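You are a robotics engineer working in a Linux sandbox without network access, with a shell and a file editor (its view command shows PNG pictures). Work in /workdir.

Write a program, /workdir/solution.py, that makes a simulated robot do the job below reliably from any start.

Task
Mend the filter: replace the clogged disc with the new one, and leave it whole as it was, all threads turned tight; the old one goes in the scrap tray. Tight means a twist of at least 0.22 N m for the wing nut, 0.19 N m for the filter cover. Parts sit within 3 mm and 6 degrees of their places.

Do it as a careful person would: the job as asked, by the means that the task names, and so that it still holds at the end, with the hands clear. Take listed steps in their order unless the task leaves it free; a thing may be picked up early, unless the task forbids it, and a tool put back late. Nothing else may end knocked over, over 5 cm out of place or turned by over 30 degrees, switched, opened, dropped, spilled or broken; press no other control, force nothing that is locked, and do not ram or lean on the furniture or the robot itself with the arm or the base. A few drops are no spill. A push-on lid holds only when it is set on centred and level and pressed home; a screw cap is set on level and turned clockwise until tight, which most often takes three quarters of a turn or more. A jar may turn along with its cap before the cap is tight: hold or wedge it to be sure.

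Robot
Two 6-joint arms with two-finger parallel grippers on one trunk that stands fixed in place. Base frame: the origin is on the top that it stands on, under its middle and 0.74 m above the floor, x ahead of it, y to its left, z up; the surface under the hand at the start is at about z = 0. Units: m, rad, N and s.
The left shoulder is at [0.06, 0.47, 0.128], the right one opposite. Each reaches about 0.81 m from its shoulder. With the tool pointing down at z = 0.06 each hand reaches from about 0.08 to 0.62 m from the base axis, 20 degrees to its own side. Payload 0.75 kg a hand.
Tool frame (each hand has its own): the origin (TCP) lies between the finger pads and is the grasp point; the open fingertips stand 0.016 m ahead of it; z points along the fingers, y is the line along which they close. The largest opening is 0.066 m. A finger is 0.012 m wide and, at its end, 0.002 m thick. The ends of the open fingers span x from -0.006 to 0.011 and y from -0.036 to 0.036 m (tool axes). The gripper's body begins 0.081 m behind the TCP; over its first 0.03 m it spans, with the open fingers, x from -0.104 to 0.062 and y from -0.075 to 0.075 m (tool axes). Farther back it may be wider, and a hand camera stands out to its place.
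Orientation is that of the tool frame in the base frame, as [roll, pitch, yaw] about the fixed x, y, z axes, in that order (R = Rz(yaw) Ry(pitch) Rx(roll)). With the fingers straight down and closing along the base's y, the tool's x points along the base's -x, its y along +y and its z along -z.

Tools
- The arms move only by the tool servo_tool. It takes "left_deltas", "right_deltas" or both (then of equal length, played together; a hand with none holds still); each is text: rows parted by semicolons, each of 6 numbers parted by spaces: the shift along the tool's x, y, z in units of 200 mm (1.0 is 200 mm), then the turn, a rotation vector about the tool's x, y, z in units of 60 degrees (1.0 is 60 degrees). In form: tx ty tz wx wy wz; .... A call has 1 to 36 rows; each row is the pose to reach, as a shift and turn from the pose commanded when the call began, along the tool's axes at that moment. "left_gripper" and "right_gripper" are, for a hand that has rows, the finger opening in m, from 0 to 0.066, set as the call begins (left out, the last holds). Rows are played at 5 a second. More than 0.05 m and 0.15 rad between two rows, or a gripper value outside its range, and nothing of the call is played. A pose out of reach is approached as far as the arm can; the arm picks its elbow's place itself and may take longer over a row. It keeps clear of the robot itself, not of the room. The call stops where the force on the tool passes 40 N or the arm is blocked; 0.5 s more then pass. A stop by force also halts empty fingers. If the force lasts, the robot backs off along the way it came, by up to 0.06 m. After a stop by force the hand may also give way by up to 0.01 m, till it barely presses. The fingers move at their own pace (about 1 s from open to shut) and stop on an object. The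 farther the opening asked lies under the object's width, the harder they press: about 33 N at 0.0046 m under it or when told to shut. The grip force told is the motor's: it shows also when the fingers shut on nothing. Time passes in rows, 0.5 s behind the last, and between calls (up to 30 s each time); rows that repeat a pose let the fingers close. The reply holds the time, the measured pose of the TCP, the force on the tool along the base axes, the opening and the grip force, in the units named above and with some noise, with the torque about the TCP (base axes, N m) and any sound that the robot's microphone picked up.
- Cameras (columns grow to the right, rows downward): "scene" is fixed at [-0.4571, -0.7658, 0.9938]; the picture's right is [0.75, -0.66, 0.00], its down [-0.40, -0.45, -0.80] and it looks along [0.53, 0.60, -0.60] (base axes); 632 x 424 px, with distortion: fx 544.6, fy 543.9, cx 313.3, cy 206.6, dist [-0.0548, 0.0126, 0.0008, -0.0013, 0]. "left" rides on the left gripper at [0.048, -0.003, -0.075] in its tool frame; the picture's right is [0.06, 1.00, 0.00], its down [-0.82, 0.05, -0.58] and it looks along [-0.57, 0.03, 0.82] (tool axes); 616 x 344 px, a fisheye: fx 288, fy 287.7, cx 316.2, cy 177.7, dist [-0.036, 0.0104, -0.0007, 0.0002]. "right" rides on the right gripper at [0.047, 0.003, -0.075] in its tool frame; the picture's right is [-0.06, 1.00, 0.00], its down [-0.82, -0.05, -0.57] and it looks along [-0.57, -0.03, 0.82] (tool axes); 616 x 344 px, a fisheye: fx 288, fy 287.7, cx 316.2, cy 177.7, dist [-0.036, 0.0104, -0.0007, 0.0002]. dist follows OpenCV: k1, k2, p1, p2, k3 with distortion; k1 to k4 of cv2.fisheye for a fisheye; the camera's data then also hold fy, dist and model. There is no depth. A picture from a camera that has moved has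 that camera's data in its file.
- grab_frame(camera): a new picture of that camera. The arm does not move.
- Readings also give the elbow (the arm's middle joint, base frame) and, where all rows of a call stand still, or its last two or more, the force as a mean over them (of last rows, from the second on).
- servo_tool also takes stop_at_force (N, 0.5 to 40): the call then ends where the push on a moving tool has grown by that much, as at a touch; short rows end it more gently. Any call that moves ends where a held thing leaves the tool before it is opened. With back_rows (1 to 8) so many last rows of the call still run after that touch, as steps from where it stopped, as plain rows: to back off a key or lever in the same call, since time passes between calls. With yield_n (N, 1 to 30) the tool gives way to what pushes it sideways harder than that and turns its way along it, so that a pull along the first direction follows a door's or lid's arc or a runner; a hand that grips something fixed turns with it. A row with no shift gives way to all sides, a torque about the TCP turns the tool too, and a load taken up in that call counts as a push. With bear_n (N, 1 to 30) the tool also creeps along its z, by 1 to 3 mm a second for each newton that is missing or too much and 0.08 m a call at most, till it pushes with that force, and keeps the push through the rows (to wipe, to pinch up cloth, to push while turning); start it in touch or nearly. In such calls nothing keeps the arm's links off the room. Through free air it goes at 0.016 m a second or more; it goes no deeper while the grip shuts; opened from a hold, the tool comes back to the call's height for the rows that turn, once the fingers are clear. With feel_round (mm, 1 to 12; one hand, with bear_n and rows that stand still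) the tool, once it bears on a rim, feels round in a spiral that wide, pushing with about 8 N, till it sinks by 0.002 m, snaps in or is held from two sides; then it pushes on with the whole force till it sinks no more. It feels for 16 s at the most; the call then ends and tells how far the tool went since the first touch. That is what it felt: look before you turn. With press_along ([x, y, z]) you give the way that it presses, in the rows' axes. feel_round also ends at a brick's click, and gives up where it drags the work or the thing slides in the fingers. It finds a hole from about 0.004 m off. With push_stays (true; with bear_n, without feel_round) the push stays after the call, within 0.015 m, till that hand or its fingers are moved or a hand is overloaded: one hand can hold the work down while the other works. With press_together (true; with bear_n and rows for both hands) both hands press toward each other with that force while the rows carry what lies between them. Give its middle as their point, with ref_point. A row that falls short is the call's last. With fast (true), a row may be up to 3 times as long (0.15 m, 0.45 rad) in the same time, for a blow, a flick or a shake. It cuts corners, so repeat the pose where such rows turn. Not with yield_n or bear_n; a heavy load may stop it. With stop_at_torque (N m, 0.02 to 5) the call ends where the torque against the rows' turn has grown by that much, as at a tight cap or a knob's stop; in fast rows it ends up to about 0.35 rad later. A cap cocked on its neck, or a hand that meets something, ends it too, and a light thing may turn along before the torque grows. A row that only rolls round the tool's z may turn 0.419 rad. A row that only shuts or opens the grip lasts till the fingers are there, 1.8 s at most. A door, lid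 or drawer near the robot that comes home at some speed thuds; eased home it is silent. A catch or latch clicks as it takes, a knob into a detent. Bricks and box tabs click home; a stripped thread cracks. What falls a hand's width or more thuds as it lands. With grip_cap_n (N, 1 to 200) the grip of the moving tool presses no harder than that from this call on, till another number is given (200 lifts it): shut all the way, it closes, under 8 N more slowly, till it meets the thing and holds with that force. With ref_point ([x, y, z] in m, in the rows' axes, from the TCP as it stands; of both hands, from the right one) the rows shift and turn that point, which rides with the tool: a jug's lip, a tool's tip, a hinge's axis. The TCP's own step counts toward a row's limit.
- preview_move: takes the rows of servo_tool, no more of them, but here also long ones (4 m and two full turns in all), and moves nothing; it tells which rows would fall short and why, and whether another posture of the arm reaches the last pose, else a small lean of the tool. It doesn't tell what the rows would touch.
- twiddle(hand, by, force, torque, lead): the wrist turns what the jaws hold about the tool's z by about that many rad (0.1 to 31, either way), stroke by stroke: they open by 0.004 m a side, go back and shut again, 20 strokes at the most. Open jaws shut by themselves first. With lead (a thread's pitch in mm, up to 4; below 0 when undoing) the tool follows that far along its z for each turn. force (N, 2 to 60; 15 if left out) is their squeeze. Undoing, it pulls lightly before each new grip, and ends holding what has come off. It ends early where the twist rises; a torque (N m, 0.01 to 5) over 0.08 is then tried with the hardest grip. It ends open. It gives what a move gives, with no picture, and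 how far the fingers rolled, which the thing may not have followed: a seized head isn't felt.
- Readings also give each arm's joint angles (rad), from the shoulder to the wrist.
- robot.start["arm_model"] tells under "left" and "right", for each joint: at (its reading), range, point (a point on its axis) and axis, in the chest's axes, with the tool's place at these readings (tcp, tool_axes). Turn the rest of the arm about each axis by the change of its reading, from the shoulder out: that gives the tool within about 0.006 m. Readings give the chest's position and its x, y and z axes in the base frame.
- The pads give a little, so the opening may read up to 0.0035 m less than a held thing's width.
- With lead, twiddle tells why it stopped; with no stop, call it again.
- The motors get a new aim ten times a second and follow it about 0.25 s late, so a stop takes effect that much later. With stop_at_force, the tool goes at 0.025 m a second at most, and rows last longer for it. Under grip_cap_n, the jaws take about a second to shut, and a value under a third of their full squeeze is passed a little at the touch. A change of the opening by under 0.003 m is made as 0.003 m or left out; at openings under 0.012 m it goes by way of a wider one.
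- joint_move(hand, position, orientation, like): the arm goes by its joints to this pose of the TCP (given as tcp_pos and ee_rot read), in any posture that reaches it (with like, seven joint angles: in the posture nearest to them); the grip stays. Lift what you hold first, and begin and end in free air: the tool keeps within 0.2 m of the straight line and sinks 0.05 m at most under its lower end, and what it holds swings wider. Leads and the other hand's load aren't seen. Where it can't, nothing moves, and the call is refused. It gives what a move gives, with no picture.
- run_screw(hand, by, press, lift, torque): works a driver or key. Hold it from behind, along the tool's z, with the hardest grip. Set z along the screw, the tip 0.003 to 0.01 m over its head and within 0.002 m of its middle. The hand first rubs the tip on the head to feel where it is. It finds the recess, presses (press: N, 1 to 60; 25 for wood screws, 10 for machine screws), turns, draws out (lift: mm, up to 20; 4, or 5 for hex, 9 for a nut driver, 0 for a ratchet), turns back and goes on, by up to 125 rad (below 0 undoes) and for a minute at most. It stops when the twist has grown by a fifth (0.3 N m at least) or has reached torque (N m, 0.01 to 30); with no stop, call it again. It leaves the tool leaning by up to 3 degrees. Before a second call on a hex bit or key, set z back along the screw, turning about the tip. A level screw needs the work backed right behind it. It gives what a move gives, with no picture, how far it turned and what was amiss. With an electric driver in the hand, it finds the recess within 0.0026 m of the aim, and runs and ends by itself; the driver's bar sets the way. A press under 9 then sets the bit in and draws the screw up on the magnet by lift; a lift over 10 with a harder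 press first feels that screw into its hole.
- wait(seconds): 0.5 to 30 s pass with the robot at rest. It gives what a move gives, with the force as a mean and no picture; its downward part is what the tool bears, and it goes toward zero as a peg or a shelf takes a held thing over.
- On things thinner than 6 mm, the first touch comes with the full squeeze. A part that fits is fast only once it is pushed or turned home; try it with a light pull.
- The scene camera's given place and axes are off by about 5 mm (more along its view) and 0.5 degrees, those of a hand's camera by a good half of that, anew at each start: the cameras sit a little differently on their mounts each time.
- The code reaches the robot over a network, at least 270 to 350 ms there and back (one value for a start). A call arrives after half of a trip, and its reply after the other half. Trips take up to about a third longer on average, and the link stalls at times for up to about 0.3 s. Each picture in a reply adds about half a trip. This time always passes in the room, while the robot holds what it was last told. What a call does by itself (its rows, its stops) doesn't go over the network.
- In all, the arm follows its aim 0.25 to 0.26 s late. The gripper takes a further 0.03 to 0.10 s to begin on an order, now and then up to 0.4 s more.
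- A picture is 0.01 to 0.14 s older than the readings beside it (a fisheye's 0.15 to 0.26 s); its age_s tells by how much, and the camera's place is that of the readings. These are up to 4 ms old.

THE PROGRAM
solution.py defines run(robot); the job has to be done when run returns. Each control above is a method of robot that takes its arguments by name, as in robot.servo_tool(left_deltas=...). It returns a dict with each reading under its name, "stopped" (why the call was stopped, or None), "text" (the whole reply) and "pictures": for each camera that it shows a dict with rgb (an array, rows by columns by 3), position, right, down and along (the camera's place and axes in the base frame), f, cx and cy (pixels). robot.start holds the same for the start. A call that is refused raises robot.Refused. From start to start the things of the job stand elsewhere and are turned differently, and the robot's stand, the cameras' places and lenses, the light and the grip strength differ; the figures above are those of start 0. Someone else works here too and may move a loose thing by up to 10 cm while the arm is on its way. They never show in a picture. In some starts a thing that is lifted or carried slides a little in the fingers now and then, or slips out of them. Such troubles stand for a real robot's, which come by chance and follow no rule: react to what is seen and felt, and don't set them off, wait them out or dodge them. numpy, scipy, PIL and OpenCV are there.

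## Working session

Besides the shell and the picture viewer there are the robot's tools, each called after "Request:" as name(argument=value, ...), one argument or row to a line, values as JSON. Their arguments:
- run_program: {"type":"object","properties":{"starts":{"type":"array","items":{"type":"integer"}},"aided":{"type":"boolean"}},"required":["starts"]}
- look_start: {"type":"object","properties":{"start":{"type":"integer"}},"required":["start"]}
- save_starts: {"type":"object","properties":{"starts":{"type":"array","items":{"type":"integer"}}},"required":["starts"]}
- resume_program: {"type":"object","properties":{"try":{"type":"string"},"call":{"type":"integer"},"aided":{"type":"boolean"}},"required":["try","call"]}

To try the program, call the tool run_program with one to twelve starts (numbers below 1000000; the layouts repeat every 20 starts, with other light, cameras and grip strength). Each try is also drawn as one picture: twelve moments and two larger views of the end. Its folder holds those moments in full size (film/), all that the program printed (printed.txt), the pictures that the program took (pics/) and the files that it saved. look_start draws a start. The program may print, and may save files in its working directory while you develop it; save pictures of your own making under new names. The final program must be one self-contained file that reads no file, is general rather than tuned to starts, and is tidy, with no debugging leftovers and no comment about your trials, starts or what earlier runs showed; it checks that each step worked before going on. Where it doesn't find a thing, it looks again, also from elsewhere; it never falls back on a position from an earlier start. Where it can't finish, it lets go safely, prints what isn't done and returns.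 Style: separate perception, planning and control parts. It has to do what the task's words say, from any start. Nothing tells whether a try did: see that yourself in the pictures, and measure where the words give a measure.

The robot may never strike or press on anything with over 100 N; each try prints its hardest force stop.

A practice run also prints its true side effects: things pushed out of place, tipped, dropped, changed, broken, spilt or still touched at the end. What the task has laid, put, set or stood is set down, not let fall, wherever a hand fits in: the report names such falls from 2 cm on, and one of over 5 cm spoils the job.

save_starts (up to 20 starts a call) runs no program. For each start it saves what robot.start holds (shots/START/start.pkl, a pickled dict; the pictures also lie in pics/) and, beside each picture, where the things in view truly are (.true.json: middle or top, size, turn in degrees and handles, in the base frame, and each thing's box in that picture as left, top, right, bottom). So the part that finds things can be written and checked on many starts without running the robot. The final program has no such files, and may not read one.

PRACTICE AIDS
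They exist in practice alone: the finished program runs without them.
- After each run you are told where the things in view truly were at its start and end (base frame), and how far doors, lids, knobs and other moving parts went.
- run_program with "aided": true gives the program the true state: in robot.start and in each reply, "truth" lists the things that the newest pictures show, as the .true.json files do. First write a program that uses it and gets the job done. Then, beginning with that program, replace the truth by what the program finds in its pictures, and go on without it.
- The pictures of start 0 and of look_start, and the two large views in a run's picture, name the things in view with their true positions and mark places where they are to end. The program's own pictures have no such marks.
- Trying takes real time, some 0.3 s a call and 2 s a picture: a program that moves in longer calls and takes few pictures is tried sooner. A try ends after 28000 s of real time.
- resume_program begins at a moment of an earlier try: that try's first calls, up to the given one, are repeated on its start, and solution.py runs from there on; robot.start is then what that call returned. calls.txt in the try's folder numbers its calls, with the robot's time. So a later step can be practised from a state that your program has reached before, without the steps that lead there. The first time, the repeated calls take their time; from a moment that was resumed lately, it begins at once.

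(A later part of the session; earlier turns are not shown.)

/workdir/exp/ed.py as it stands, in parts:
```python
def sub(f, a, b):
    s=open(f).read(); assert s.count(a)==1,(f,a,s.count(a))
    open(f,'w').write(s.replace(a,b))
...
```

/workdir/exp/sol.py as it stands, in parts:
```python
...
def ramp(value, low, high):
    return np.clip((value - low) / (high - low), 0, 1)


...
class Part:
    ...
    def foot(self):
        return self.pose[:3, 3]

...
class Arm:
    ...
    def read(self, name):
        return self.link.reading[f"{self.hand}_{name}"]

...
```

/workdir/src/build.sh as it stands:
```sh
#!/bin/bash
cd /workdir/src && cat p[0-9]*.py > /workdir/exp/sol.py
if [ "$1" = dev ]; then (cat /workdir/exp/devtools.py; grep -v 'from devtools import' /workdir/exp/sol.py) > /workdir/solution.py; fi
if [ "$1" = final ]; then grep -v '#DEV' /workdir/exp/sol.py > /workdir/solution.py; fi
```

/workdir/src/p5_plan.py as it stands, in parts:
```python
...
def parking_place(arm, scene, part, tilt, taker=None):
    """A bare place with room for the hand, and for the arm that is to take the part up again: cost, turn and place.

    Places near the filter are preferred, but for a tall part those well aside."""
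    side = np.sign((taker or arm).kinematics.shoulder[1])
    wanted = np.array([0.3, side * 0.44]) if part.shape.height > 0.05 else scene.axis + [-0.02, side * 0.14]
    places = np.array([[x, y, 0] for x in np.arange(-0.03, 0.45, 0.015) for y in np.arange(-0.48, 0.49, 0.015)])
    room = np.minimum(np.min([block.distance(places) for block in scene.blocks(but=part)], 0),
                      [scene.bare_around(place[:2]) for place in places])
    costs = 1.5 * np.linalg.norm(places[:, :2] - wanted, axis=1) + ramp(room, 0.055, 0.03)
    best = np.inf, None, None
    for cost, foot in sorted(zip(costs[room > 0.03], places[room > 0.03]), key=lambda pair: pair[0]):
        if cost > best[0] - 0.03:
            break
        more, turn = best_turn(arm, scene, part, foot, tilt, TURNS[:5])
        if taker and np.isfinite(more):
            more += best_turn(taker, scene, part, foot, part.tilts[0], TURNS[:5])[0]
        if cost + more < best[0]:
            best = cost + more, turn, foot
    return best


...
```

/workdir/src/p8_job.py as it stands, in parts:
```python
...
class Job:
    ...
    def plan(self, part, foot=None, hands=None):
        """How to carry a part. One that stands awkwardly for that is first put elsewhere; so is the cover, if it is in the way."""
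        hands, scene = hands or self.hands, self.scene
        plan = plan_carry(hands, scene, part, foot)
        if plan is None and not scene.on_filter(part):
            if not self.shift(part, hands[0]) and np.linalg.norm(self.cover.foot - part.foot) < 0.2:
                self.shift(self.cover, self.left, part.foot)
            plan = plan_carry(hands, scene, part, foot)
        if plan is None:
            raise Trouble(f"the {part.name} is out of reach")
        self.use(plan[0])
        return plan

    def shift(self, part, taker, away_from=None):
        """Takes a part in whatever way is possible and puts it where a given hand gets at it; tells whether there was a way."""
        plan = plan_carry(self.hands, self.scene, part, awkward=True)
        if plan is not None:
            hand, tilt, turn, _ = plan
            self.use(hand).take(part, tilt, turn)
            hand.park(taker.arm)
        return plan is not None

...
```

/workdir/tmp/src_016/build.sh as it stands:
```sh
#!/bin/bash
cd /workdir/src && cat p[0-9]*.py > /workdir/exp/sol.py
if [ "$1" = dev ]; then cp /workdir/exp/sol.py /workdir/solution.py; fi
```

```bash
cd /workdir; cat exp/v9.py; cat exp/devtools.py; cat exp/res.py; cat src/p2_calibration.py | head -120; ls; ls runs 2>/dev/null | tail -30
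```

```text
import sol,glob,time,sys,pickle
from sol import *
import devtools
np.set_printoptions(precision=3,suppress=True)
rng=np.random.default_rng(1)
def load(run):
    f=sorted(glob.glob(f'/workdir/runs/{run}/state/*.pkl'),key=lambda f:int(f.split('/')[-1][:-4]))[1]
    job,step,args=devtools.restore(f,vars(sol)); sc=job.scene
    want=bench_grid(TopView.STEP).shape[:2]
    if sc.free.shape!=want: sc.free=np.pad(sc.free,((want[0]-sc.free.shape[0],0),(0,want[1]-sc.free.shape[1])))
    return job,sc
tot=dict(n=0,direct=0,awk=0,cover=0,none=0); costs=[]
for run in sys.argv[1:]:
    job,sc=load(run); print(run,'axis',sc.axis)
    discs=[new_disc('blue',l) for l in (4,3,2,1,0)]
    for d in discs: d.pose=raised(sc.filter,d.seat); sc.parts.append(d)
    order=[job.cover,job.nut,job.ring]+discs[:4]
    for p in order:
        h,tilt,a,b=plan_carry(job.hands if not p.thread else job.hands[:1],sc,p)
        c,turn,foot=parking_place(h.arm,sc,p,tilt); p.pose=upright(foot,h.arm.bearing(foot)+turn+np.pi/2)
    print('  cover at',job.cover.foot)
    sc.parts.remove(discs[4])
    for p in [job.new]+order[::-1]:
        home=p.pose.copy(); hands=job.hands if not p.thread else job.hands[:1]
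        for k in range(40 if p in (job.new,job.nut) else 8):
            xy=home[:2,3]+rng.uniform(0.05,0.1)*heading(rng.uniform(0,7))
            if sc.gaps(at(xy,0.005)[None],but=p).min()<p.shape.radius+0.015 or sc.floor_at(xy)>0: continue
            p.pose=upright(at(xy,0),yaw_of(home)+rng.uniform(-.5,.5)); tot['n']+=1
            pl=plan_carry(hands,sc,p,at(sc.axis,p.entry))
            if pl:
                tot['direct']+=1; T=grasp_pose(pl[0].arm,p,p.foot,pl[1],pl[2]); costs.append(sc.gaps(transform(T,hand_outline(OPEN)),but=p).min()); continue
            if plan_carry(job.hands,sc,p,awkward=True): tot['awk']+=1; continue
            near=np.linalg.norm(job.cover.foot-p.foot)<0.2
            tot['cover' if near else 'none']+=1; print('   fail',p.name,xy,'gap',sc.gaps(at(xy,0.005)[None],but=p).min().round(3),'block',sc.gaps(at(xy,0.005)[None],but=p).argmin(),near)
        p.pose=raised(sc.filter,p.seat)
print(tot,np.percentile(costs,[1,3,10,25,50])*1000)
import pickle,builtins,os,time,io,resource
import numpy as np
np.set_printoptions(precision=1,suppress=True,linewidth=200)
ACTIVE=os.path.basename(os.path.dirname(os.getcwd()))=='runs'
_F=None; N=[0]; LAST={}; T0=time.time()
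def note(*a):
    global _F
    if ACTIVE:
        if _F is None: _F=open('trace.txt','w')
        builtins.print(*a,file=_F,flush=True)
    elif os.environ.get('NOTE'): builtins.print(*a)
def _keep(v): return {k:x for k,x in v.__dict__.items() if k not in('tints','clear')}
def _append(f,x):
    with open(f,'ab') as o: pickle.dump(x,o)
def keep_views(tag,views):
    if ACTIVE: _append('views.pkl',dict(tag=tag,views=[_keep(v) for v in views],call=N[0],truth=LAST.get('truth')))
def record(kind,part,views,guess,fit):
    if not ACTIVE: return
    if len(views)==1: _append('fits.pkl',dict(kind=kind,name=part.name,colour=part.colour,views=[_keep(v) for v in views],guess=guess.copy(),pose=fit.pose.copy(),quality=fit.quality,call=N[0],truth=LAST.get('truth')))
    ts=[t for t in LAST.get('truth') or [] if t['name']==part.name.replace('new ','') and 'centre' in t]
    if ts:
        c=fit.pose[:3,3]+fit.pose[:3,2]*part.shape.height/2; t=min(ts,key=lambda t:np.linalg.norm(c-t['centre']))
        note('      truth',t['name'],np.array(t['centre'])*1000,'yaw',t['yaw'],'tilt',t['tilt'],'fit-truth',(c-t['centre'])*1000)
class _P(pickle.Pickler):
    def persistent_id(s,o):
        if type(o).__name__=='Link': return 'link'
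        if isinstance(o,type) and o.__module__ in('<run_path>','sol'): return o.__name__
        if type(o).__name__=='Shape':
            for k,v in LAST['globals'].items():
                if v is o: return k
def checkpoint(job,name,arguments):
    note('STEP',name,*[getattr(a,'name',a) for a in arguments],'call',N[0],'real',round(time.time()-T0),'MB',resource.getrusage(resource.RUSAGE_SELF).ru_maxrss//1024)
    if not ACTIVE: return
    LAST['globals']=type(job).mend.__globals__
    os.makedirs('state',exist_ok=True)
    with open(f'state/{N[0]}.pkl','wb') as o: _P(o).dump((job,name,arguments))
def restore(path,g,link=None):
    class U(pickle.Unpickler):
        def persistent_load(s,k): return link if k=='link' else g[k]
    return U(open(path,'rb')).load()
class recorded:
    def __init__(s,robot): s.r=robot; s.start=robot.start; s.Refused=robot.Refused
    def __getattr__(s,name):
        def f(**kw):
            r=getattr(s.r,name)(**kw); N[0]+=1
            h=kw.get('hand') or kw.get('camera') or ('left' if 'left_deltas' in kw else 'right' if 'right_deltas' in kw else None)
            if 'truth' in r: LAST['truth']=r['truth']
            if name not in('wait','grab_frame') and h:
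                extra=[l[:170] for l in r['text'].split('\n') if not l.startswith(('left_','right_','chest','t:')) and 'joints allow' not in l]
                opts={k:v for k,v in kw.items() if not k.endswith('deltas') and k not in('hand','position','like','orientation')}
                note(f"  #{N[0]} {name[:5]} {h[0]} n={kw.get(h+'_deltas','').count(';')+1} {opts or ''} t={r['t']} p={np.array(r[h+'_tcp_pos'])*1000} F={r[h+'_ft_force']} Mz={r[h+'_moment'][2]} w={r[h+'_grip_width']} q6={r[h+'_joint angles'][6]}",*extra)
            elif name=='grab_frame': note(f'  #{N[0]} pic {h}')
            return r
        return f
import sys; sys.path.insert(0,'/workdir/exp')
import sol, devtools
from sol import *
from devtools import note
def resume(robot,run,call):
    link=Link(devtools.recorded(robot)); devtools.N[0]=call
    link.call('wait',seconds=0.5)
    job,step,args=devtools.restore(f'/workdir/runs/{run}/state/{call}.pkl',vars(sol),link)
    return job,step,args
def truth(*names):
    note('TRUTH',[(t['name'],t['centre'],t['yaw'],t['tilt']) for t in devtools.LAST.get('truth') or [] if t['name'] in names and 'centre' in t])
def resume_holding(robot,run,state,call,name,tilt=0.0,h='left'):
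    job,step,args=resume(robot,run,state); devtools.N[0]=call
    hand=getattr(job,h); part=[p for p in job.scene.parts if p.name==name][0]
    T=hand.arm.tool; foot=T[:3,3]+PAD_DEPTH*T[:3,2]-[0,0,part.hold]
    hand.part,hand.tilt=part,tilt; hand.grasp=np.linalg.inv(T)@upright(foot,np.arctan2(T[1,1],T[0,1]))
    hand.arm.anchor()
    return job,hand,part
# ----------------------------------------------------------------------------
# Perception: calibration of the arms against the grain of the bench
# ----------------------------------------------------------------------------

def bench_grid(step, level=0.0):
    """The middles of the square cells that cover the bench."""
    x, y = np.meshgrid(*(np.arange(low + step / 2, high, step) for low, high in (BENCH_X, BENCH_Y)), indexing="ij")
    return np.stack([x, y, 0 * x + level], -1)


def refined(coarse, factor):
    return cv2.resize(coarse.astype(np.float32), None, fx=factor, fy=factor, interpolation=cv2.INTER_LINEAR)


def bench_texture(view, board):
    """The bench's grain as seen from straight above, in cells of a millimetre, and where that is valid."""
    grid = bench_grid(0.005)
    rays, height = grid - view.position, view.position[2]
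    usable = (rays ** 2).sum(-1) < 0.003 * height * view.focal[0]
    if board is not None:
        usable &= np.minimum(board.distance(grid), board.distance(grid - rays * BOARD_TOP / height)) > 0.015
    wood = cv2.morphologyEx(cv2.medianBlur(Colours(view.tints).wood.astype(np.uint8), 3), cv2.MORPH_CLOSE, np.ones((4, 4)))
    pixels = refined(view.project(grid), 5)
    valid = (view.sample(cv2.erode(wood, np.ones((7, 7)), borderValue=0), pixels) > 0) & (refined(usable, 5) > 0.5)
    gray = view.sample(np.log(view.rgb[..., :2].mean(2, dtype=np.float32) + 8), pixels)
    weight = valid.astype(np.float32)

    def blur(sigma):
        return cv2.GaussianBlur(gray * weight, (0, 0), sigma) / (cv2.GaussianBlur(weight, (0, 0), sigma) + 1e-6)

    return np.round(127 * np.tanh((blur(1) - blur(5)) * weight / 0.03)).astype(np.int8), valid


def match_textures(first, second, reach, half=20):
    """Patches of one top view found in another: cell, shift in cells, weight matrix."""
    shared = cv2.boxFilter((first[1] & second[1]).view(np.uint8), cv2.CV_32F, (2 * half + 1, 2 * half + 1))
    margin, stride = half + reach, 40 if reach > 8 else 28
    cells = np.argwhere(shared[margin:-margin:stride, margin:-margin:stride] > 0.8) * stride + margin
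    for i, j in cells:
        area, patch = (texture[i - size:i + size + 1, j - size:j + size + 1].astype(np.float32)
                       for texture, size in ((second[0], margin), (first[0], half)))
        score = cv2.matchTemplate(area, patch, cv2.TM_CCOEFF_NORMED)
        a, b = np.unravel_index(score.argmax(), score.shape)
        if score[a, b] < 0.5 or not (0 < a < 2 * reach and 0 < b < 2 * reach):
            continue
        s = score[a - 1:a + 2, b - 1:b + 2].astype(float)
        twist = (s[0, 2] + s[2, 0] - s[0, 0] - s[2, 2]) / 4
        curve = np.array([[2 * s[1, 1] - s[0, 1] - s[2, 1], twist], [twist, 2 * s[1, 1] - s[1, 0] - s[1, 2]]])
        sharpness, directions = np.linalg.eigh(curve)
        if sharpness[0] > 1e-4:
            fine = np.linalg.solve(curve, [(s[2, 1] - s[0, 1]) / 2, (s[1, 2] - s[1, 0]) / 2])
            if np.abs(fine).max() < 1:
                yield (i, j), fine + [a - reach, b - reach], (directions * np.sqrt(sharpness / (1.05 - s[1, 1]))).T


def fingertip_pixels(views):
    """The foremost corners of the two open fingers: they stay dark while the room goes by."""
    gray = np.percentile([v.rgb.max(2) for v in views], 70, axis=0).astype(np.float32)
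    corners = []
    nominal = transform(np.linalg.inv(views[0].read_pose) @ views[0].tool_read, FINGERTIPS)
    for side, expected in zip((-1, 1), views[0].pixels(nominal)):
        left, top = np.maximum(np.round(expected).astype(int) - 45, 0)
        patch = cv2.resize(gray[top:top + 90, left:left + 90], None, fx=4, fy=4, interpolation=cv2.INTER_LINEAR)
        labels, count = ndimage.label(patch < np.percentile(patch, [8, 70]).mean())
        if count == 0:
            return None
        finger = labels == 1 + np.argmax(np.bincount(labels.ravel())[1:])
        rows, cols = np.nonzero(finger & ~ndimage.binary_erosion(finger, border_value=1))
        outline = (np.c_[cols, rows] + 0.5) / 4 - 0.5 + [left, top]
        tip = outline[np.argmin(outline[:, 1] + 0.4 * side * outline[:, 0])]
        offset = outline - tip
        distance = np.linalg.norm(offset, axis=1)
        outward = side * offset[:, 0] > offset[:, 1]
        edges = [outline[(distance > 6) & (distance < 30) & outward], outline[(distance > 3) & (distance < 17) & ~outward]]
        if min(map(len, edges)) < 20:
            return None
        normals = np.array([np.linalg.svd(e - e.mean(0), full_matrices=False)[2][1] for e in edges])
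        corners.append(np.linalg.solve(normals, [n @ e.mean(0) for n, e in zip(normals, edges)]))
        if np.linalg.norm(corners[-1] - tip) > 6:
            return None
    return np.array(corners)


class ArmErrors:
    """What an arm's readings miss: a zero offset for each joint, and the seat of its camera."""

    SPREAD = np.r_[0.02, 0.008, 0.008, 0.06, 0.04, 0.06, [0.004] * 3, [0.006] * 3]

    def __init__(self, kinematics):
        self.kinematics = kinematics
        self.values = np.zeros(12)

    @property
    def joints(self):
        return self.values[:6]

    def seat(self):
        return pose(self.values[6:9], rotation(self.values[9:]))

    def place(self, view):
        """Gives a view its true pose; returns how that pose depends on the twelve values."""
        tool = self.kinematics.forward(view.joints + self.joints)
        correction = tool @ np.linalg.inv(self.kinematics.forward(view.joints))
        view.pose = correction @ view.read_pose @ self.seat()
        view.tool = correction @ view.tool_read
        slope = np.zeros((6, 12))
        slope[:, :6] = self.kinematics.jacobian(view.joints + self.joints, view.position)[1]
        slope[:3, 6:9] = slope[3:, 9:] = view.pose[:3, :3]
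        return slope


def bench_points(views, slopes, index, rays):
    """Where camera rays meet the bench, and how that moves with the arms' errors."""
    poses = np.array([v.pose for v in views])[index]
    rays = np.einsum("nij,nj->ni", poses[:, :3, :3], rays)
    reach = rays * -poses[:, 2:3, 3] / rays[:, 2:]
    flatten = np.zeros((len(index), 2, 3))
    flatten[:, :, :2], flatten[:, :, 2] = np.eye(2), -rays[:, :2] / rays[:, 2:]
    swing = np.cross(np.eye(3), reach[:, None]).transpose(0, 2, 1)
    return (poses[:, :3, 3] + reach)[:, :2], np.concatenate([flatten, flatten @ swing], 2) @ slopes[index]
exp
pics
runs
shots
solution.py
src
start0
tmp
015_start0
015_start1
015_start10
015_start2
015_start3
015_start4
015_start5
015_start6
016_start1
016_start10
016_start11
016_start12
016_start2
016_start3
016_start5
016_start7
016_start8
016_start9
017_start14
017_start16
017_start17
017_start18
017_start19
017_start21
017_start24
017_start27
017_start33
017_start35
018_start16
019_start16
```

```bash
cd /workdir/src; export PYTHONPATH=/workdir/exp; cat /workdir/exp/ed.py; python3 - <<'EOF'
from ed import *
sub('p5_plan.py','''    Places near the filter are preferred, but for a tall part those well aside."""
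    side = np.sign((taker or arm).kinematics.shoulder[1])
    wanted = np.array([0.3, side * 0.44]) if part.shape.height > 0.05 else scene.axis + [-0.02, side * 0.14]
''','''    Places near the filter are preferred, but for a tall part those well aside of everything else."""
    side, tall = np.sign((taker or arm).kinematics.shoulder[1]), part.shape.height > 0.05
    wanted = np.array([0.3, side * 0.44]) if tall else scene.axis + [-0.02, side * 0.14]
''')
sub('p5_plan.py','''    best = np.inf, None, None
    for cost, foot in''','''    for other in scene.parts:
        if tall and other is not part and other.pose is not None:
            costs += ramp(np.linalg.norm(places[:, :2] - other.foot[:2], axis=1), 0.18, 0.08)
    best = np.inf, None, None
    for cost, foot in''')
sub('p8_job.py','self.shift(self.cover, self.left, part.foot)','self.shift(self.cover, self.left)')
sub('p8_job.py','def shift(self, part, taker, away_from=None):','def shift(self, part, taker):')
EOF
./build.sh dev; cd /workdir; python3 -c "import ast;ast.parse(open('solution.py').read())"; grep -H -B3 -A1 "slipped" runs/*/trace.txt | grep -E "TROUBLE" ; for f in $(grep -l slipped runs/01[4-7]*/trace.txt); do echo $f; grep -E "STEP|TROUBLE" $f | grep -B1 slipped; done; du -sh runs; df -h /workdir | tail -1
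```

```text
def sub(f, a, b):
    s=open(f).read(); assert s.count(a)==1,(f,a,s.count(a))
    open(f,'w').write(s.replace(a,b))
def between(f,a,b,new):
    s=open(f).read(); assert s.count(a)==1,(f,a,s.count(a)); i=s.index(a); j=s.index(b,i+1) if b else len(s)
    open(f,'w').write(s[:i]+new+s[j:])
runs/015_start10/trace.txt:TROUBLE the filter cover slipped out of the fingers
runs/015_start2/trace.txt:TROUBLE the yellow disc slipped out of the fingers
runs/015_start3/trace.txt:TROUBLE the filter cover slipped out of the fingers
runs/016_start9/trace.txt:TROUBLE the filter cover slipped out of the fingers
runs/017_start17/trace.txt:TROUBLE the filter cover slipped out of the fingers
runs/017_start24/trace.txt:TROUBLE the wing nut slipped out of the fingers
runs/017_start24/trace.txt:TROUBLE the wing nut slipped out of the fingers
runs/017_start33/trace.txt:TROUBLE the filter cover slipped out of the fingers
runs/015_start10/trace.txt
STEP take_off_cover filter cover call 71 real 306 MB 288
TROUBLE the filter cover slipped out of the fingers
runs/015_start2/trace.txt
STEP take_off yellow disc call 291 real 815 MB 285
TROUBLE the yellow disc slipped out of the fingers
runs/015_start3/trace.txt
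STEP take_off_cover filter cover call 71 real 298 MB 291
TROUBLE the filter cover slipped out of the fingers
runs/016_start9/trace.txt
STEP put_on_cover filter cover call 496 real 1554 MB 285
TROUBLE the filter cover slipped out of the fingers
runs/017_start17/trace.txt
STEP take_off_cover filter cover call 71 real 327 MB 292
TROUBLE the filter cover slipped out of the fingers
runs/017_start24/trace.txt
STEP take_off_nut wing nut call 119 real 498 MB 284
TROUBLE the wing nut slipped out of the fingers
--
TROUBLE the wing nut does not go over the spindle
TROUBLE the wing nut slipped out of the fingers
runs/017_start33/trace.txt
STEP take_off_cover filter cover call 71 real 312 MB 285
TROUBLE the filter cover slipped out of the fingers
3.8G	runs
/dev/vda        252G  5.3G   76G   7% /
```

```bash
cd /workdir; grep -B8 -A14 "slipped" runs/016_start9/trace.txt | cut -c1-260 | head -40; grep -B4 -A3 "slipped" runs/017_start24/trace.txt | cut -c1-260
```

```text
  #498 servo l n=16  t=1052.7 p=[243.4 338.7 192.9] F=[-0.1, -1.8, 4.3] Mz=-0.01 w=0.0659 q6=-0.051
  #500 pic left
fit filter cover [251.9 344.8   0. ] [ 0.  -0.2  0.2] -126 0.98
      truth filter cover [252. 341.  74.] yaw 55.0 tilt 0 fit-truth [-0.   3.6  0.2]
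  #501 servo l n=5  t=1056.6 p=[244.  338.4 154.2] F=[-1.1, -1.1, 4.2] Mz=-0.03 w=0.0659 q6=-0.038
  #502 servo l n=1 {'left_gripper': 0.0} t=1058.6 p=[244.2 338.3 153.7] F=[-1.5, 1.1, 3.8] Mz=-0.01 w=0.0382 q6=-0.037
seized filter cover 0.0382 [-0.1 -0.5  1.  -0.1  0.1  0.3]
  #503 servo l n=4  t=1060.7 p=[244.4 337.3 186. ] F=[0.4, -0.1, 0.2] Mz=0.0 w=0.0 q6=-0.033 stopped in row 4 (left hand): the held thing left the tool; the commanded pose is now the measured one
TROUBLE the filter cover slipped out of the fingers
  #505 servo l n=1 {'left_gripper': 0.066} t=1064.5 p=[244.4 337.3 186. ] F=[0.7, -0.4, 0.0] Mz=-0.01 w=0.0659 q6=-0.033
  #506 servo l n=3  t=1066.0 p=[246.4 334.9 231. ] F=[-1.4, 0.9, -5.5] Mz=0.01 w=0.0659 q6=-0.031
  #507 joint l n=1  t=1067.2 p=[246.4 334.9 231. ] F=[0.1, 1.2, -1.2] Mz=-0.04 w=0.0659 q6=-0.021
  #508 servo l n=17  t=1071.6 p=[264.1 389.6 270.5] F=[-5.1, -0.2, -5.7] Mz=0.06 w=0.0659 q6=-1.496
  #510 pic left
  #511 servo l n=15  t=1077.5 p=[198.1 364.8 270.2] F=[3.4, -1.3, 4.3] Mz=0.0 w=0.0659 q6=-0.037
  #513 pic left
  #514 servo l n=15  t=1083.5 p=[196.8 301.1 269.5] F=[-3.1, 5.0, -4.8] Mz=-0.08 w=0.0659 q6=1.41
  #516 pic left
fit filter cover [241.7  53.2  50. ] [ 3.5  7.8 -3.1] 90 0.2
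      truth filter cover [250. 339.  74.] yaw 55.0 tilt 0 fit-truth [  -4.8 -278.    46.9]
fit filter cover [241.7  53.2  59. ] [ 0.  0. -0.] 90 0.0
      truth filter cover [250. 339.  74.] yaw 55.0 tilt 0 fit-truth [  -8.3 -285.8   59. ]
fit filter cover [247. 349.   0.] [ 2.7 -5.8  0.2] 0 0.98
  #184 servo l n=2  t=417.5 p=[133.5  44.3 185.7] F=[-0.2, 5.3, -26.2] Mz=-0.02 w=0.041 q6=1.614
pull 4.290700568172406
  #185 servo l n=1  t=418.7 p=[133.5  44.4 185.4] F=[0.0, 2.7, 13.6] Mz=0.0 w=0.0409 q6=1.613
  #186 servo l n=3  t=420.7 p=[132.3  46.1 205.1] F=[0.5, 0.1, -0.5] Mz=0.02 w=0.0 q6=1.613 stopped in row 3 (left hand): the held thing left the tool; the commanded pose is now the measured one
TROUBLE the wing nut slipped out of the fingers
  #188 servo l n=1 {'left_gripper': 0.066} t=424.5 p=[132.6  45.9 205.1] F=[1.0, -0.2, 0.5] Mz=0.01 w=0.0656 q6=1.613
  #189 servo l n=3  t=426.0 p=[131.9  47.3 248.6] F=[-1.7, 9.8, -6.7] Mz=0.0 w=0.0656 q6=1.613
  #190 joint l n=1  t=427.2 p=[131.5  48.5 249.2] F=[-0.4, 8.0, -6.6] Mz=0.05 w=0.0656 q6=1.614
--
  #627 servo l n=2  t=1288.8 p=[135.   43.9 190.1] F=[5.0, 16.7, -23.3] Mz=0.02 w=0.0409 q6=1.613
  #628 servo l n=2  t=1290.1 p=[134.7  44.6 191. ] F=[10.6, -7.7, 4.3] Mz=-0.01 w=0.0409 q6=1.606
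lower [137.5  49.8 154.5] [2.8 2.3 9.4]
  #629 servo l n=3  t=1291.9 p=[125.5  44.3 202. ] F=[-0.5, -0.8, -0.4] Mz=-0.03 w=0.0 q6=1.609 stopped in row 3 (left hand): the held thing left the tool; the commanded pose is now the measured one
TROUBLE the wing nut slipped out of the fingers
  #631 servo l n=1 {'left_gripper': 0.066} t=1295.6 p=[125.7  44.  202. ] F=[0.5, -0.2, -0.2] Mz=0.01 w=0.066 q6=1.609
  #632 servo l n=3  t=1297.1 p=[124.6  45.3 249.1] F=[-0.8, 6.3, -6.2] Mz=-0.01 w=0.066 q6=1.613
  #633 joint l n=1  t=1298.2 p=[116.   45.6 249.8] F=[-0.1, 0.7, -4.3] Mz=0.03 w=0.066 q6=1.614
```

Request:
run_program(
  starts=[36,44,37,23,40,41,42,45,46,48],
)

```text
start 36: the program ran to its end; ended at 1240 s after 586 calls; force stops 0; side effects: none; picture: runs/020_start36/film.png
truly, at the start (base frame, m): disc middle [0.171, -0.097, 0.007], turned 76.0 degrees; yellow disc middle [0.19, 0.05, 0.087], turned -90.0 degrees; blue disc middle [0.19, 0.05, 0.101], turned -90.0 degrees; yellow disc middle [0.19, 0.05, 0.115], turned -90.0 degrees; blue disc middle [0.19, 0.05, 0.129], turned -90.0 degrees; pressure ring middle [0.19, 0.05, 0.142], turned -90.0 degrees; wing nut middle [0.19, 0.05, 0.158], turned -90.0 degrees; filter cover middle [0.19, 0.05, 0.124], turned -90.0 degrees; clogged disc middle [0.19, 0.05, 0.073], turned -90.0 degrees; scrap tray top [0.26, -0.22, 0.004], turned -90.0 degrees; scrap tray middle [0.26, -0.22, 0.013], turned -90.0 degrees; drilled log middle [0.305, 0.745, 0.036], turned -90.0 degrees; drilled log middle [0.225, 0.745, 0.036], turned -90.0 degrees; leaflet middle [0.453, 0.108, 0.133], turned -107.0 degrees; thumb nut middle [0.145, 0.7, 0.009], turned -90.0 degrees
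truly, at the end (base frame, m): disc middle [0.19, 0.049, 0.073], turned 95.0 degrees; yellow disc middle [0.19, 0.049, 0.087], turned -89.0 degrees; blue disc middle [0.19, 0.049, 0.101], turned -89.0 degrees; yellow disc middle [0.19, 0.049, 0.115], turned -89.0 degrees; blue disc middle [0.19, 0.049, 0.129], turned -89.0 degrees; pressure ring middle [0.191, 0.05, 0.142], turned -80.0 degrees; wing nut middle [0.19, 0.05, 0.158], turned -101.0 degrees; filter cover middle [0.19, 0.05, 0.124], turned -3.0 degrees; clogged disc middle [0.259, -0.222, 0.011], turned 179.0 degrees; scrap tray top [0.26, -0.22, 0.004], turned -90.0 degrees; scrap tray middle [0.26, -0.22, 0.013], turned -90.0 degrees; leaflet middle [0.453, 0.108, 0.133], turned -107.0 degrees
The filter is mended.

start 44: the program ran to its end; ended at 1308 s after 605 calls; force stops 0; side effects: none; picture: runs/020_start44/film.png
truly, at the start (base frame, m): disc middle [0.23, -0.07, 0.007], turned 99.0 degrees; yellow disc middle [0.14, 0.05, 0.087], turned -90.0 degrees; blue disc middle [0.14, 0.05, 0.101], turned -90.0 degrees; yellow disc middle [0.14, 0.05, 0.115], turned -90.0 degrees; blue disc middle [0.14, 0.05, 0.129], turned -90.0 degrees; pressure ring middle [0.14, 0.05, 0.142], turned -90.0 degrees; wing nut middle [0.14, 0.05, 0.158], turned -90.0 degrees; filter cover middle [0.14, 0.05, 0.124], turned -90.0 degrees; clogged disc middle [0.14, 0.05, 0.073], turned -90.0 degrees; scrap tray top [0.21, -0.22, 0.004], turned -90.0 degrees; scrap tray middle [0.21, -0.22, 0.013], turned -90.0 degrees; drilled log middle [0.255, 0.745, 0.036], turned -90.0 degrees; leaflet middle [0.422, 0.13, 0.133], turned -103.0 degrees; drilled log middle [0.175, 0.745, 0.036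], turned -90.0 degrees; thumb nut middle [0.095, 0.7, 0.009], turned -90.0 degrees
truly, at the end (base frame, m): disc middle [0.14, 0.049, 0.073], turned 82.0 degrees; yellow disc middle [0.14, 0.049, 0.087], turned -100.0 degrees; blue disc middle [0.14, 0.05, 0.101], turned -96.0 degrees; yellow disc middle [0.14, 0.05, 0.115], turned -90.0 degrees; blue disc middle [0.139, 0.05, 0.129], turned -95.0 degrees; pressure ring middle [0.14, 0.049, 0.142], turned -90.0 degrees; wing nut middle [0.14, 0.05, 0.158], turned 66.0 degrees; filter cover middle [0.14, 0.05, 0.124], turned 28.0 degrees; clogged disc middle [0.21, -0.222, 0.011], turned 168.0 degrees; scrap tray top [0.21, -0.22, 0.004], turned -90.0 degrees; scrap tray middle [0.21, -0.22, 0.013], turned -90.0 degrees; leaflet middle [0.422, 0.13, 0.133], turned -103.0 degrees
Trouble: the wing nut is not where it should be.
The filter is mended.

start 37: the program ran to its end; ended at 1322 s after 649 calls; force stops 0; side effects: none; picture: runs/020_start37/film.png
truly, at the start (base frame, m): disc middle [0.119, 0.042, 0.007], turned 122.0 degrees; yellow disc middle [0.24, 0.05, 0.087], turned -90.0 degrees; blue disc middle [0.24, 0.05, 0.101], turned -90.0 degrees; yellow disc middle [0.24, 0.05, 0.115], turned -90.0 degrees; blue disc middle [0.24, 0.05, 0.129], turned -90.0 degrees; pressure ring middle [0.24, 0.05, 0.142], turned -90.0 degrees; wing nut middle [0.24, 0.05, 0.158], turned -90.0 degrees; filter cover middle [0.24, 0.05, 0.124], turned -90.0 degrees; clogged disc middle [0.24, 0.05, 0.073], turned -90.0 degrees; scrap tray top [0.31, -0.22, 0.004], turned -90.0 degrees; scrap tray middle [0.31, -0.22, 0.013], turned -90.0 degrees; leaflet middle [0.541, 0.112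, 0.133], turned -99.0 degrees
truly, at the end (base frame, m): disc middle [0.241, 0.05, 0.073], turned 153.0 degrees; yellow disc middle [0.24, 0.049, 0.087], turned -87.0 degrees; blue disc middle [0.239, 0.05, 0.101], turned -81.0 degrees; yellow disc middle [0.241, 0.05, 0.115], turned -110.0 degrees; blue disc middle [0.24, 0.05, 0.129], turned -95.0 degrees; pressure ring middle [0.239, 0.05, 0.142], turned -93.0 degrees; wing nut middle [0.24, 0.05, 0.158], turned -109.0 degrees; filter cover middle [0.24, 0.05, 0.124], turned 91.0 degrees; clogged disc middle [0.308, -0.223, 0.011], turned -167.0 degrees; scrap tray top [0.31, -0.22, 0.004], turned -90.0 degrees; scrap tray middle [0.31, -0.22, 0.013], turned -90.0 degrees; leaflet middle [0.541, 0.112, 0.133], turned -99.0 degrees
Trouble: the wing nut is not where it should be.
The filter is mended.

start 23: the program ran to its end; ended at 1689 s after 803 calls; force stops 0; side effects: none; picture: runs/020_start23/film.png
truly, at the start (base frame, m): disc middle [0.216, -0.162, 0.007], turned 117.0 degrees; yellow disc middle [0.29, 0.0, 0.087], turned -90.0 degrees; blue disc middle [0.29, 0.0, 0.101], turned -90.0 degrees; yellow disc middle [0.29, 0.0, 0.115], turned -90.0 degrees; blue disc middle [0.29, 0.0, 0.129], turned -90.0 degrees; pressure ring middle [0.29, 0.0, 0.142], turned -90.0 degrees; wing nut middle [0.29, 0.0, 0.158], turned -90.0 degrees; filter cover middle [0.29, 0.0, 0.124], turned -90.0 degrees; clogged disc middle [0.29, 0.0, 0.073], turned -90.0 degrees; scrap tray top [0.36, -0.27, 0.004], turned -90.0 degrees; scrap tray middle [0.36, -0.27, 0.013], turned -90.0 degrees; thumb nut middle [0.245, 0.65, 0.009], turned -90.0 degrees; drilled log middle [0.325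, 0.695, 0.036], turned -90.0 degrees; drilled log middle [0.405, 0.695, 0.036], turned -90.0 degrees; thumb nut middle [0.245, 0.71, 0.009], turned -90.0 degrees; leaflet middle [0.589, -0.104, 0.133], turned -99.0 degrees
truly, at the end (base frame, m): disc middle [0.29, 0.0, 0.073], turned 117.0 degrees; yellow disc middle [0.137, 0.129, 0.007], turned -103.0 degrees; blue disc middle [0.29, 0.0, 0.101], turned -85.0 degrees; yellow disc middle [0.29, 0.0, 0.087], turned -81.0 degrees; blue disc middle [0.357, 0.165, 0.007], turned -70.0 degrees; pressure ring middle [0.195, 0.137, 0.006], turned -68.0 degrees; wing nut middle [0.272, 0.165, 0.01], turned -144.0 degrees; filter cover middle [0.301, 0.437, 0.074], turned 74.0 degrees; clogged disc middle [0.361, -0.274, 0.011], turned -146.0 degrees; scrap tray top [0.36, -0.27, 0.004], turned -90.0 degrees; scrap tray middle [0.36, -0.27, 0.013], turned -90.0 degrees; thumb nut middle [0.245, 0.65, 0.009], turned -90.0 degrees
Trouble: the yellow disc is not where it should be.
Trouble: the yellow disc is not where it should be.
Trouble: the yellow disc is not to be seen.
Trouble: the yellow disc is not to be seen.
Trouble: the yellow disc is not to be seen.
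Trouble: the yellow disc is not to be seen.
Trouble: the yellow disc is not to be seen.
Stopped: too many troubles in one step.
Not done: the filter cover is not in its place; the wing nut is not in its place; the pressure ring is not in its place; the blue disc is not in its place; the yellow disc is not in its place.

start 40: the program ran to its end; ended at 1243 s after 549 calls; force stops 0; side effects: none; picture: runs/020_start40/film.png
truly, at the start (base frame, m): disc middle [0.1, -0.039, 0.007], turned 150.0 degrees; yellow disc middle [0.29, 0.0, 0.087], turned -90.0 degrees; blue disc middle [0.29, 0.0, 0.101], turned -90.0 degrees; yellow disc middle [0.29, 0.0, 0.115], turned -90.0 degrees; blue disc middle [0.29, 0.0, 0.129], turned -90.0 degrees; pressure ring middle [0.29, 0.0, 0.142], turned -90.0 degrees; wing nut middle [0.29, 0.0, 0.158], turned -90.0 degrees; filter cover middle [0.29, 0.0, 0.124], turned -90.0 degrees; clogged disc middle [0.29, 0.0, 0.073], turned -90.0 degrees; scrap tray top [0.316, -0.2, 0.004], turned -78.0 degrees; scrap tray middle [0.316, -0.2, 0.013], turned -78.0 degrees; leaflet middle [0.561, -0.08, 0.133], turned -95.0 degrees
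truly, at the end (base frame, m): disc middle [0.1, -0.039, 0.007], turned 150.0 degrees; yellow disc middle [0.29, 0.0, 0.087], turned -90.0 degrees; blue disc middle [0.29, 0.0, 0.101], turned -90.0 degrees; yellow disc middle [0.29, 0.0, 0.115], turned -90.0 degrees; blue disc middle [0.29, 0.0, 0.129], turned -90.0 degrees; pressure ring middle [0.29, 0.0, 0.142], turned -90.0 degrees; wing nut middle [0.29, 0.0, 0.158], turned -90.0 degrees; filter cover middle [0.291, -0.003, 0.14], turned -84.0 degrees; clogged disc middle [0.29, 0.0, 0.073], turned -90.0 degrees; scrap tray top [0.316, -0.2, 0.004], turned -78.0 degrees; scrap tray middle [0.316, -0.2, 0.013], turned -78.0 degrees; thumb nut middle [0.245, 0.65, 0.009], turned -90.0 degrees
Trouble: the filter cover is not where it should be.
Trouble: the filter cover is not to be seen.
Trouble: the filter cover is not to be seen.
Trouble: the filter cover is not to be seen.
Trouble: the filter cover is not to be seen.
Trouble: the filter cover is not to be seen.
Stopped: too many troubles in one step.
Not done: the filter cover is not in its place; the new disc is not in its place; the clogged disc is still in the filter.

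start 41: the program ran to its end; ended at 1280 s after 604 calls; force stops 0; side effects: none; picture: runs/020_start41/film.png
truly, at the start (base frame, m): disc middle [0.104, -0.178, 0.007], turned 176.0 degrees; yellow disc middle [0.24, 0.05, 0.087], turned -90.0 degrees; blue disc middle [0.24, 0.05, 0.101], turned -90.0 degrees; yellow disc middle [0.24, 0.05, 0.115], turned -90.0 degrees; blue disc middle [0.24, 0.05, 0.129], turned -90.0 degrees; pressure ring middle [0.24, 0.05, 0.142], turned -90.0 degrees; wing nut middle [0.24, 0.05, 0.158], turned -90.0 degrees; filter cover middle [0.24, 0.05, 0.124], turned -90.0 degrees; clogged disc middle [0.24, 0.05, 0.073], turned -90.0 degrees; scrap tray top [0.31, -0.22, 0.004], turned -90.0 degrees; scrap tray middle [0.31, -0.22, 0.013], turned -90.0 degrees; leaflet middle [0.532, 0.046, 0.133], turned -83.0 degrees
truly, at the end (base frame, m): disc middle [0.24, 0.049, 0.073], turned -172.0 degrees; yellow disc middle [0.24, 0.05, 0.087], turned -83.0 degrees; blue disc middle [0.239, 0.05, 0.101], turned -82.0 degrees; yellow disc middle [0.24, 0.049, 0.115], turned -87.0 degrees; blue disc middle [0.239, 0.05, 0.129], turned -81.0 degrees; pressure ring middle [0.24, 0.05, 0.142], turned -85.0 degrees; wing nut middle [0.24, 0.05, 0.158], turned -99.0 degrees; filter cover middle [0.24, 0.05, 0.124], turned 23.0 degrees; clogged disc middle [0.311, -0.22, 0.011], turned -166.0 degrees; scrap tray top [0.31, -0.22, 0.004], turned -90.0 degrees; scrap tray middle [0.31, -0.22, 0.013], turned -90.0 degrees
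The filter is mended.

start 42: the program ran to its end; ended at 1227 s after 568 calls; force stops 0; side effects: none; picture: runs/020_start42/film.png
truly, at the start (base frame, m): disc middle [0.109, 0.02, 0.007], turned -26.0 degrees; yellow disc middle [0.24, 0.05, 0.087], turned -90.0 degrees; blue disc middle [0.24, 0.05, 0.101], turned -90.0 degrees; yellow disc middle [0.24, 0.05, 0.115], turned -90.0 degrees; blue disc middle [0.24, 0.05, 0.129], turned -90.0 degrees; pressure ring middle [0.24, 0.05, 0.142], turned -90.0 degrees; wing nut middle [0.24, 0.05, 0.158], turned -90.0 degrees; filter cover middle [0.24, 0.05, 0.124], turned -90.0 degrees; clogged disc middle [0.24, 0.05, 0.073], turned -90.0 degrees; scrap tray top [0.31, -0.22, 0.004], turned -90.0 degrees; leaflet middle [0.504, 0.003, 0.133], turned -92.0 degrees; scrap tray middle [0.31, -0.22, 0.013], turned -90.0 degrees
truly, at the end (base frame, m): disc middle [0.241, 0.049, 0.073], turned 20.0 degrees; yellow disc middle [0.24, 0.049, 0.087], turned -95.0 degrees; blue disc middle [0.241, 0.05, 0.101], turned -90.0 degrees; yellow disc middle [0.24, 0.049, 0.115], turned -90.0 degrees; blue disc middle [0.241, 0.05, 0.129], turned -70.0 degrees; pressure ring middle [0.241, 0.05, 0.142], turned -80.0 degrees; wing nut middle [0.24, 0.05, 0.158], turned -96.0 degrees; filter cover middle [0.24, 0.05, 0.124], turned 20.0 degrees; clogged disc middle [0.307, -0.222, 0.011], turned -166.0 degrees; scrap tray top [0.31, -0.22, 0.004], turned -90.0 degrees; scrap tray middle [0.31, -0.22, 0.013], turned -90.0 degrees
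The filter is mended.

start 45: the program ran to its end; ended at 1314 s after 663 calls; force stops 0; side effects: none; picture: runs/020_start45/film.png
truly, at the start (base frame, m): disc middle [0.331, -0.064, 0.007], turned 113.0 degrees; yellow disc middle [0.24, 0.0, 0.087], turned -90.0 degrees; blue disc middle [0.24, 0.0, 0.101], turned -90.0 degrees; yellow disc middle [0.24, 0.0, 0.115], turned -90.0 degrees; blue disc middle [0.24, 0.0, 0.129], turned -90.0 degrees; pressure ring middle [0.24, 0.0, 0.142], turned -90.0 degrees; wing nut middle [0.24, 0.0, 0.158], turned -90.0 degrees; filter cover middle [0.24, 0.0, 0.124], turned -90.0 degrees; clogged disc middle [0.24, 0.0, 0.073], turned -90.0 degrees; scrap tray top [0.214, -0.192, 0.004], turned 9.0 degrees; scrap tray middle [0.214, -0.192, 0.013], turned 9.0 degrees; leaflet middle [0.478, -0.108, 0.133], turned -91.0 degrees
truly, at the end (base frame, m): disc middle [0.24, 0.0, 0.073], turned 172.0 degrees; yellow disc middle [0.24, -0.001, 0.087], turned -84.0 degrees; blue disc middle [0.24, -0.001, 0.101], turned -88.0 degrees; yellow disc middle [0.24, 0.0, 0.115], turned -85.0 degrees; blue disc middle [0.24, -0.001, 0.129], turned -83.0 degrees; pressure ring middle [0.24, -0.001, 0.142], turned -70.0 degrees; wing nut middle [0.24, 0.0, 0.158], turned -100.0 degrees; filter cover middle [0.24, 0.0, 0.124], turned 22.0 degrees; clogged disc middle [0.213, -0.194, 0.011], turned -51.0 degrees; scrap tray top [0.214, -0.192, 0.004], turned 9.0 degrees; scrap tray middle [0.214, -0.192, 0.013], turned 9.0 degrees; leaflet middle [0.478, -0.108, 0.133], turned -91.0 degrees; thumb nut middle [0.195, 0.65, 0.009], turned -90.0 degrees
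Trouble: the new disc is not where it should be.
The filter is mended.

start 46: the program ran to its end; ended at 1406 s after 647 calls; force stops 0; side effects: none; picture: runs/020_start46/film.png
truly, at the start (base frame, m): disc middle [0.129, -0.241, 0.007], turned 97.0 degrees; yellow disc middle [0.29, 0.0, 0.087], turned -90.0 degrees; blue disc middle [0.29, 0.0, 0.101], turned -90.0 degrees; yellow disc middle [0.29, 0.0, 0.115], turned -90.0 degrees; blue disc middle [0.29, 0.0, 0.129], turned -90.0 degrees; pressure ring middle [0.29, 0.0, 0.142], turned -90.0 degrees; wing nut middle [0.29, 0.0, 0.158], turned -90.0 degrees; filter cover middle [0.29, 0.0, 0.124], turned -90.0 degrees; clogged disc middle [0.29, 0.0, 0.073], turned -90.0 degrees; scrap tray top [0.36, -0.27, 0.004], turned -90.0 degrees; scrap tray middle [0.36, -0.27, 0.013], turned -90.0 degrees; thumb nut middle [0.245, 0.65, 0.009], turned -90.0 degrees; drilled log middle [0.325, 0.695, 0.036], turned -90.0 degrees; drilled log middle [0.405, 0.695, 0.036], turned -90.0 degrees; thumb nut middle [0.245, 0.71, 0.009], turned -90.0 degrees; leaflet middle [0.568, -0.103, 0.133], turned -97.0 degrees
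truly, at the end (base frame, m): disc middle [0.129, -0.241, 0.007], turned 97.0 degrees; yellow disc middle [0.291, 0.0, 0.087], turned -90.0 degrees; blue disc middle [0.291, 0.0, 0.101], turned -90.0 degrees; yellow disc middle [0.197, 0.223, 0.007], turned -87.0 degrees; blue disc middle [0.362, 0.162, 0.007], turned -71.0 degrees; pressure ring middle [0.196, 0.136, 0.006], turned -94.0 degrees; wing nut middle [0.273, 0.178, 0.01], turned -145.0 degrees; filter cover middle [0.304, 0.43, 0.074], turned 73.0 degrees; clogged disc middle [0.29, 0.0, 0.073], turned -90.0 degrees; scrap tray top [0.36, -0.27, 0.004], turned -90.0 degrees; scrap tray middle [0.36, -0.27, 0.013], turned -90.0 degrees; thumb nut middle [0.245, 0.65, 0.009], turned -90.0 degrees
Trouble: the yellow disc is not where it should be.
Trouble: the yellow disc is not to be seen.
Trouble: the yellow disc is not to be seen.
Trouble: the yellow disc is not to be seen.
Trouble: the yellow disc is not to be seen.
Trouble: the yellow disc is not to be seen.
Stopped: too many troubles in one step.
Not done: the filter cover is not in its place; the wing nut is not in its place; the pressure ring is not in its place; the new disc is not in its place; the blue disc is not in its place; the yellow disc is not in its place; the clogged disc is still in the filter.

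start 48: the program ran to its end; ended at 1865 s after 883 calls; force stops 0; side effects: none; picture: runs/020_start48/film.png
truly, at the start (base frame, m): disc middle [0.13, -0.249, 0.007], turned 29.0 degrees; yellow disc middle [0.19, 0.0, 0.087], turned -90.0 degrees; blue disc middle [0.19, 0.0, 0.101], turned -90.0 degrees; yellow disc middle [0.19, 0.0, 0.115], turned -90.0 degrees; blue disc middle [0.19, 0.0, 0.129], turned -90.0 degrees; pressure ring middle [0.19, 0.0, 0.142], turned -90.0 degrees; wing nut middle [0.19, 0.0, 0.158], turned -90.0 degrees; filter cover middle [0.19, 0.0, 0.124], turned -90.0 degrees; clogged disc middle [0.19, 0.0, 0.073], turned -90.0 degrees; scrap tray top [0.26, -0.27, 0.004], turned -90.0 degrees; scrap tray middle [0.26, -0.27, 0.013], turned -90.0 degrees; drilled log middle [0.305, 0.695, 0.036], turned -90.0 degrees; drilled log middle [0.225, 0.695, 0.036], turned -90.0 degrees; thumb nut middle [0.145, 0.65, 0.009], turned -90.0 degrees; thick bamboo tube middle [0.232, 0.777, 0.041], turned -90.0 degrees; thumb nut middle [0.145, 0.71, 0.009], turned -90.0 degrees
truly, at the end (base frame, m): disc middle [0.19, -0.001, 0.073], turned 111.0 degrees; yellow disc middle [0.19, -0.001, 0.087], turned -90.0 degrees; blue disc middle [0.19, 0.0, 0.101], turned -90.0 degrees; yellow disc middle [0.19, -0.001, 0.115], turned -89.0 degrees; blue disc middle [0.19, -0.001, 0.129], turned -81.0 degrees; pressure ring middle [0.19, 0.001, 0.142], turned 4.0 degrees; wing nut middle [0.19, 0.0, 0.158], turned -103.0 degrees; filter cover middle [0.312, 0.521, 0.03], turned 172.0 degrees; clogged disc middle [0.261, -0.274, 0.011], turned -171.0 degrees; scrap tray top [0.26, -0.27, 0.004], turned -90.0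 degrees; scrap tray middle [0.26, -0.27, 0.013], turned -90.0 degrees; leaflet middle [0.429, 0.084, 0.133], turned -103.0 degrees
Trouble: the filter cover slipped out of the fingers.
Trouble: the filter cover slipped out of the fingers.
Trouble: the filter cover is not to be seen.
Trouble: the filter cover is not to be seen.
Trouble: the filter cover is not to be seen.
Trouble: the filter cover is not to be seen.
Stopped: too many troubles in one step.
Not done: the filter cover is not in its place.
```

```bash
cd /workdir; for s in 23 46; do echo == $s; grep -n -E "STEP|TROUBLE|^fit|^plan" runs/020_start$s/trace.txt | awk '/TROUBLE/{t++} {a[NR]=$0} t==1&&!f{f=NR} END{for(i=f-4;i<=f+22&&i<=NR;i++)print a[i]}' | cut -c1-170; done
```

```text
== 23
406:fit new disc [288.6  -0.7  66. ] [-1.2  0.1  0.2] 1 0.97
407:STEP put_on yellow disc call 337 real 1190 MB 303
408:plan yellow disc 0.22 left [20.1  0.   0. ]
412:fit yellow disc [180.4  44.1   0. ] [0. 0. 0.] -11 0.0
413:TROUBLE the yellow disc is not where it should be
422:fit yellow disc [288.7  -1.1  80. ] [0. 0. 0.] 90 0.0
423:fit yellow disc [235. 239.   0.] [17.8 -4.   0. ] 0 0.3
429:fit yellow disc [288.7  -1.1  80. ] [0. 0. 0.] 90 0.0
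430:fit yellow disc [255. 235.   0.] [1.8 2.  0.2] 0 0.94
431:fit yellow disc [137. 119.   0.] [ 1.5 -1.1 -0.2] 0 0.31
432:plan yellow disc 0.53 left [20.1  0.   0. ]
436:fit yellow disc [256.8 237.    0.2] [0.5 1.1 0.5] 0 0.99
467:fit yellow disc [289.2  -0.6  80. ] [ 0.6 -0.   0.1] -14 0.97
468:STEP put_on blue disc call 387 real 1356 MB 303
469:plan blue disc 0.21 left [20.1  0.   0. ]
472:fit blue disc [164.5 211.7   0. ] [ 0.2 -0.  -0.3] -4 0.99
496:fit blue disc [289.2  -0.6  94. ] [-0.2 -0.6 -0.1] -1 0.93
497:STEP put_on yellow disc call 408 real 1419 MB 303
498:plan yellow disc 0.21 left [20.1  0.   0. ]
501:fit yellow disc [257.  237.9   0. ] [0. 0. 0.] 14 0.0
502:TROUBLE the yellow disc is not where it should be
511:fit yellow disc [288.7  -1.1 108. ] [0. 0. 0.] 90 0.0
512:fit yellow disc [137. 139.   0.] [ 1.7  0.9 -0.1] 0 0.27
559:fit yellow disc [288.7  -1.1 108. ] [  0.4  -0.5 -25.1] 90 0.21
560:TROUBLE the yellow disc is not to be seen
568:fit yellow disc [288.7  -1.1 108. ] [0. 0. 0.] 90 0.0
569:fit yellow disc [137. 139.   0.] [ 2.4  1.1 -0.1] 0 0.29
== 46
278:STEP take_off yellow disc call 240 real 882 MB 297
279:plan yellow disc 0.17 left [20.1  0.   0. ]
282:fit yellow disc [290.5   1.7 108. ] [-0.4 -0.1  0.1] 0 0.93
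296:fit yellow disc [195. 225.   0.] [ 0.4 -0.4 -0.2] 2 0.68
297:TROUBLE the yellow disc is not where it should be
306:fit yellow disc [290.1   1.  108. ] [0. 0. 0.] 90 0.0
307:fit yellow disc [331. -69.  10.] [-2.9  2.  -0. ] 0 0.45
354:fit yellow disc [290.1   1.  108. ] [  0.3   0.5 -28.2] 90 0.25
355:fit yellow disc [193. 221.   0.] [ 1.9  4.3 -0.1] 0 0.49
356:TROUBLE the yellow disc is not to be seen
364:fit yellow disc [290.1   1.  108. ] [0. 0. 0.] 90 0.0
365:fit yellow disc [331. -67.  10.] [-3.1  0.1 -0. ] 0 0.48
412:fit yellow disc [290.1   1.  108. ] [  0.3   0.4 -28.2] 90 0.24
413:fit yellow disc [193. 221.   0.] [1.7 4.2 0.2] 0 0.5
414:TROUBLE the yellow disc is not to be seen
422:fit yellow disc [290.1   1.  108. ] [0. 0. 0.] 90 0.0
423:fit yellow disc [331. -69.  10.] [-3.6  1.5 -0. ] 0 0.44
470:fit yellow disc [290.1   1.  108. ] [  0.2   0.2 -28.3] 90 0.25
471:fit yellow disc [193. 221.   0.] [1.8 4.1 0.1] 0 0.5
472:TROUBLE the yellow disc is not to be seen
480:fit yellow disc [290.1   1.  108. ] [0. 0. 0.] 90 0.0
481:fit yellow disc [329. -69.  10.] [-1.5 -1.2  0. ] 0 0.37
528:fit yellow disc [290.1   1.  108. ] [  0.1   0.1 -28.3] 90 0.25
529:fit yellow disc [195. 219.   0.] [-0.2  6.1  0.2] 0 0.48
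530:TROUBLE the yellow disc is not to be seen
538:fit yellow disc [290.1   1.  108. ] [0. 0. 0.] 90 0.0
539:fit yellow disc [329. -69.  10.] [-1.8  1.8 -0. ] 0 0.42
```

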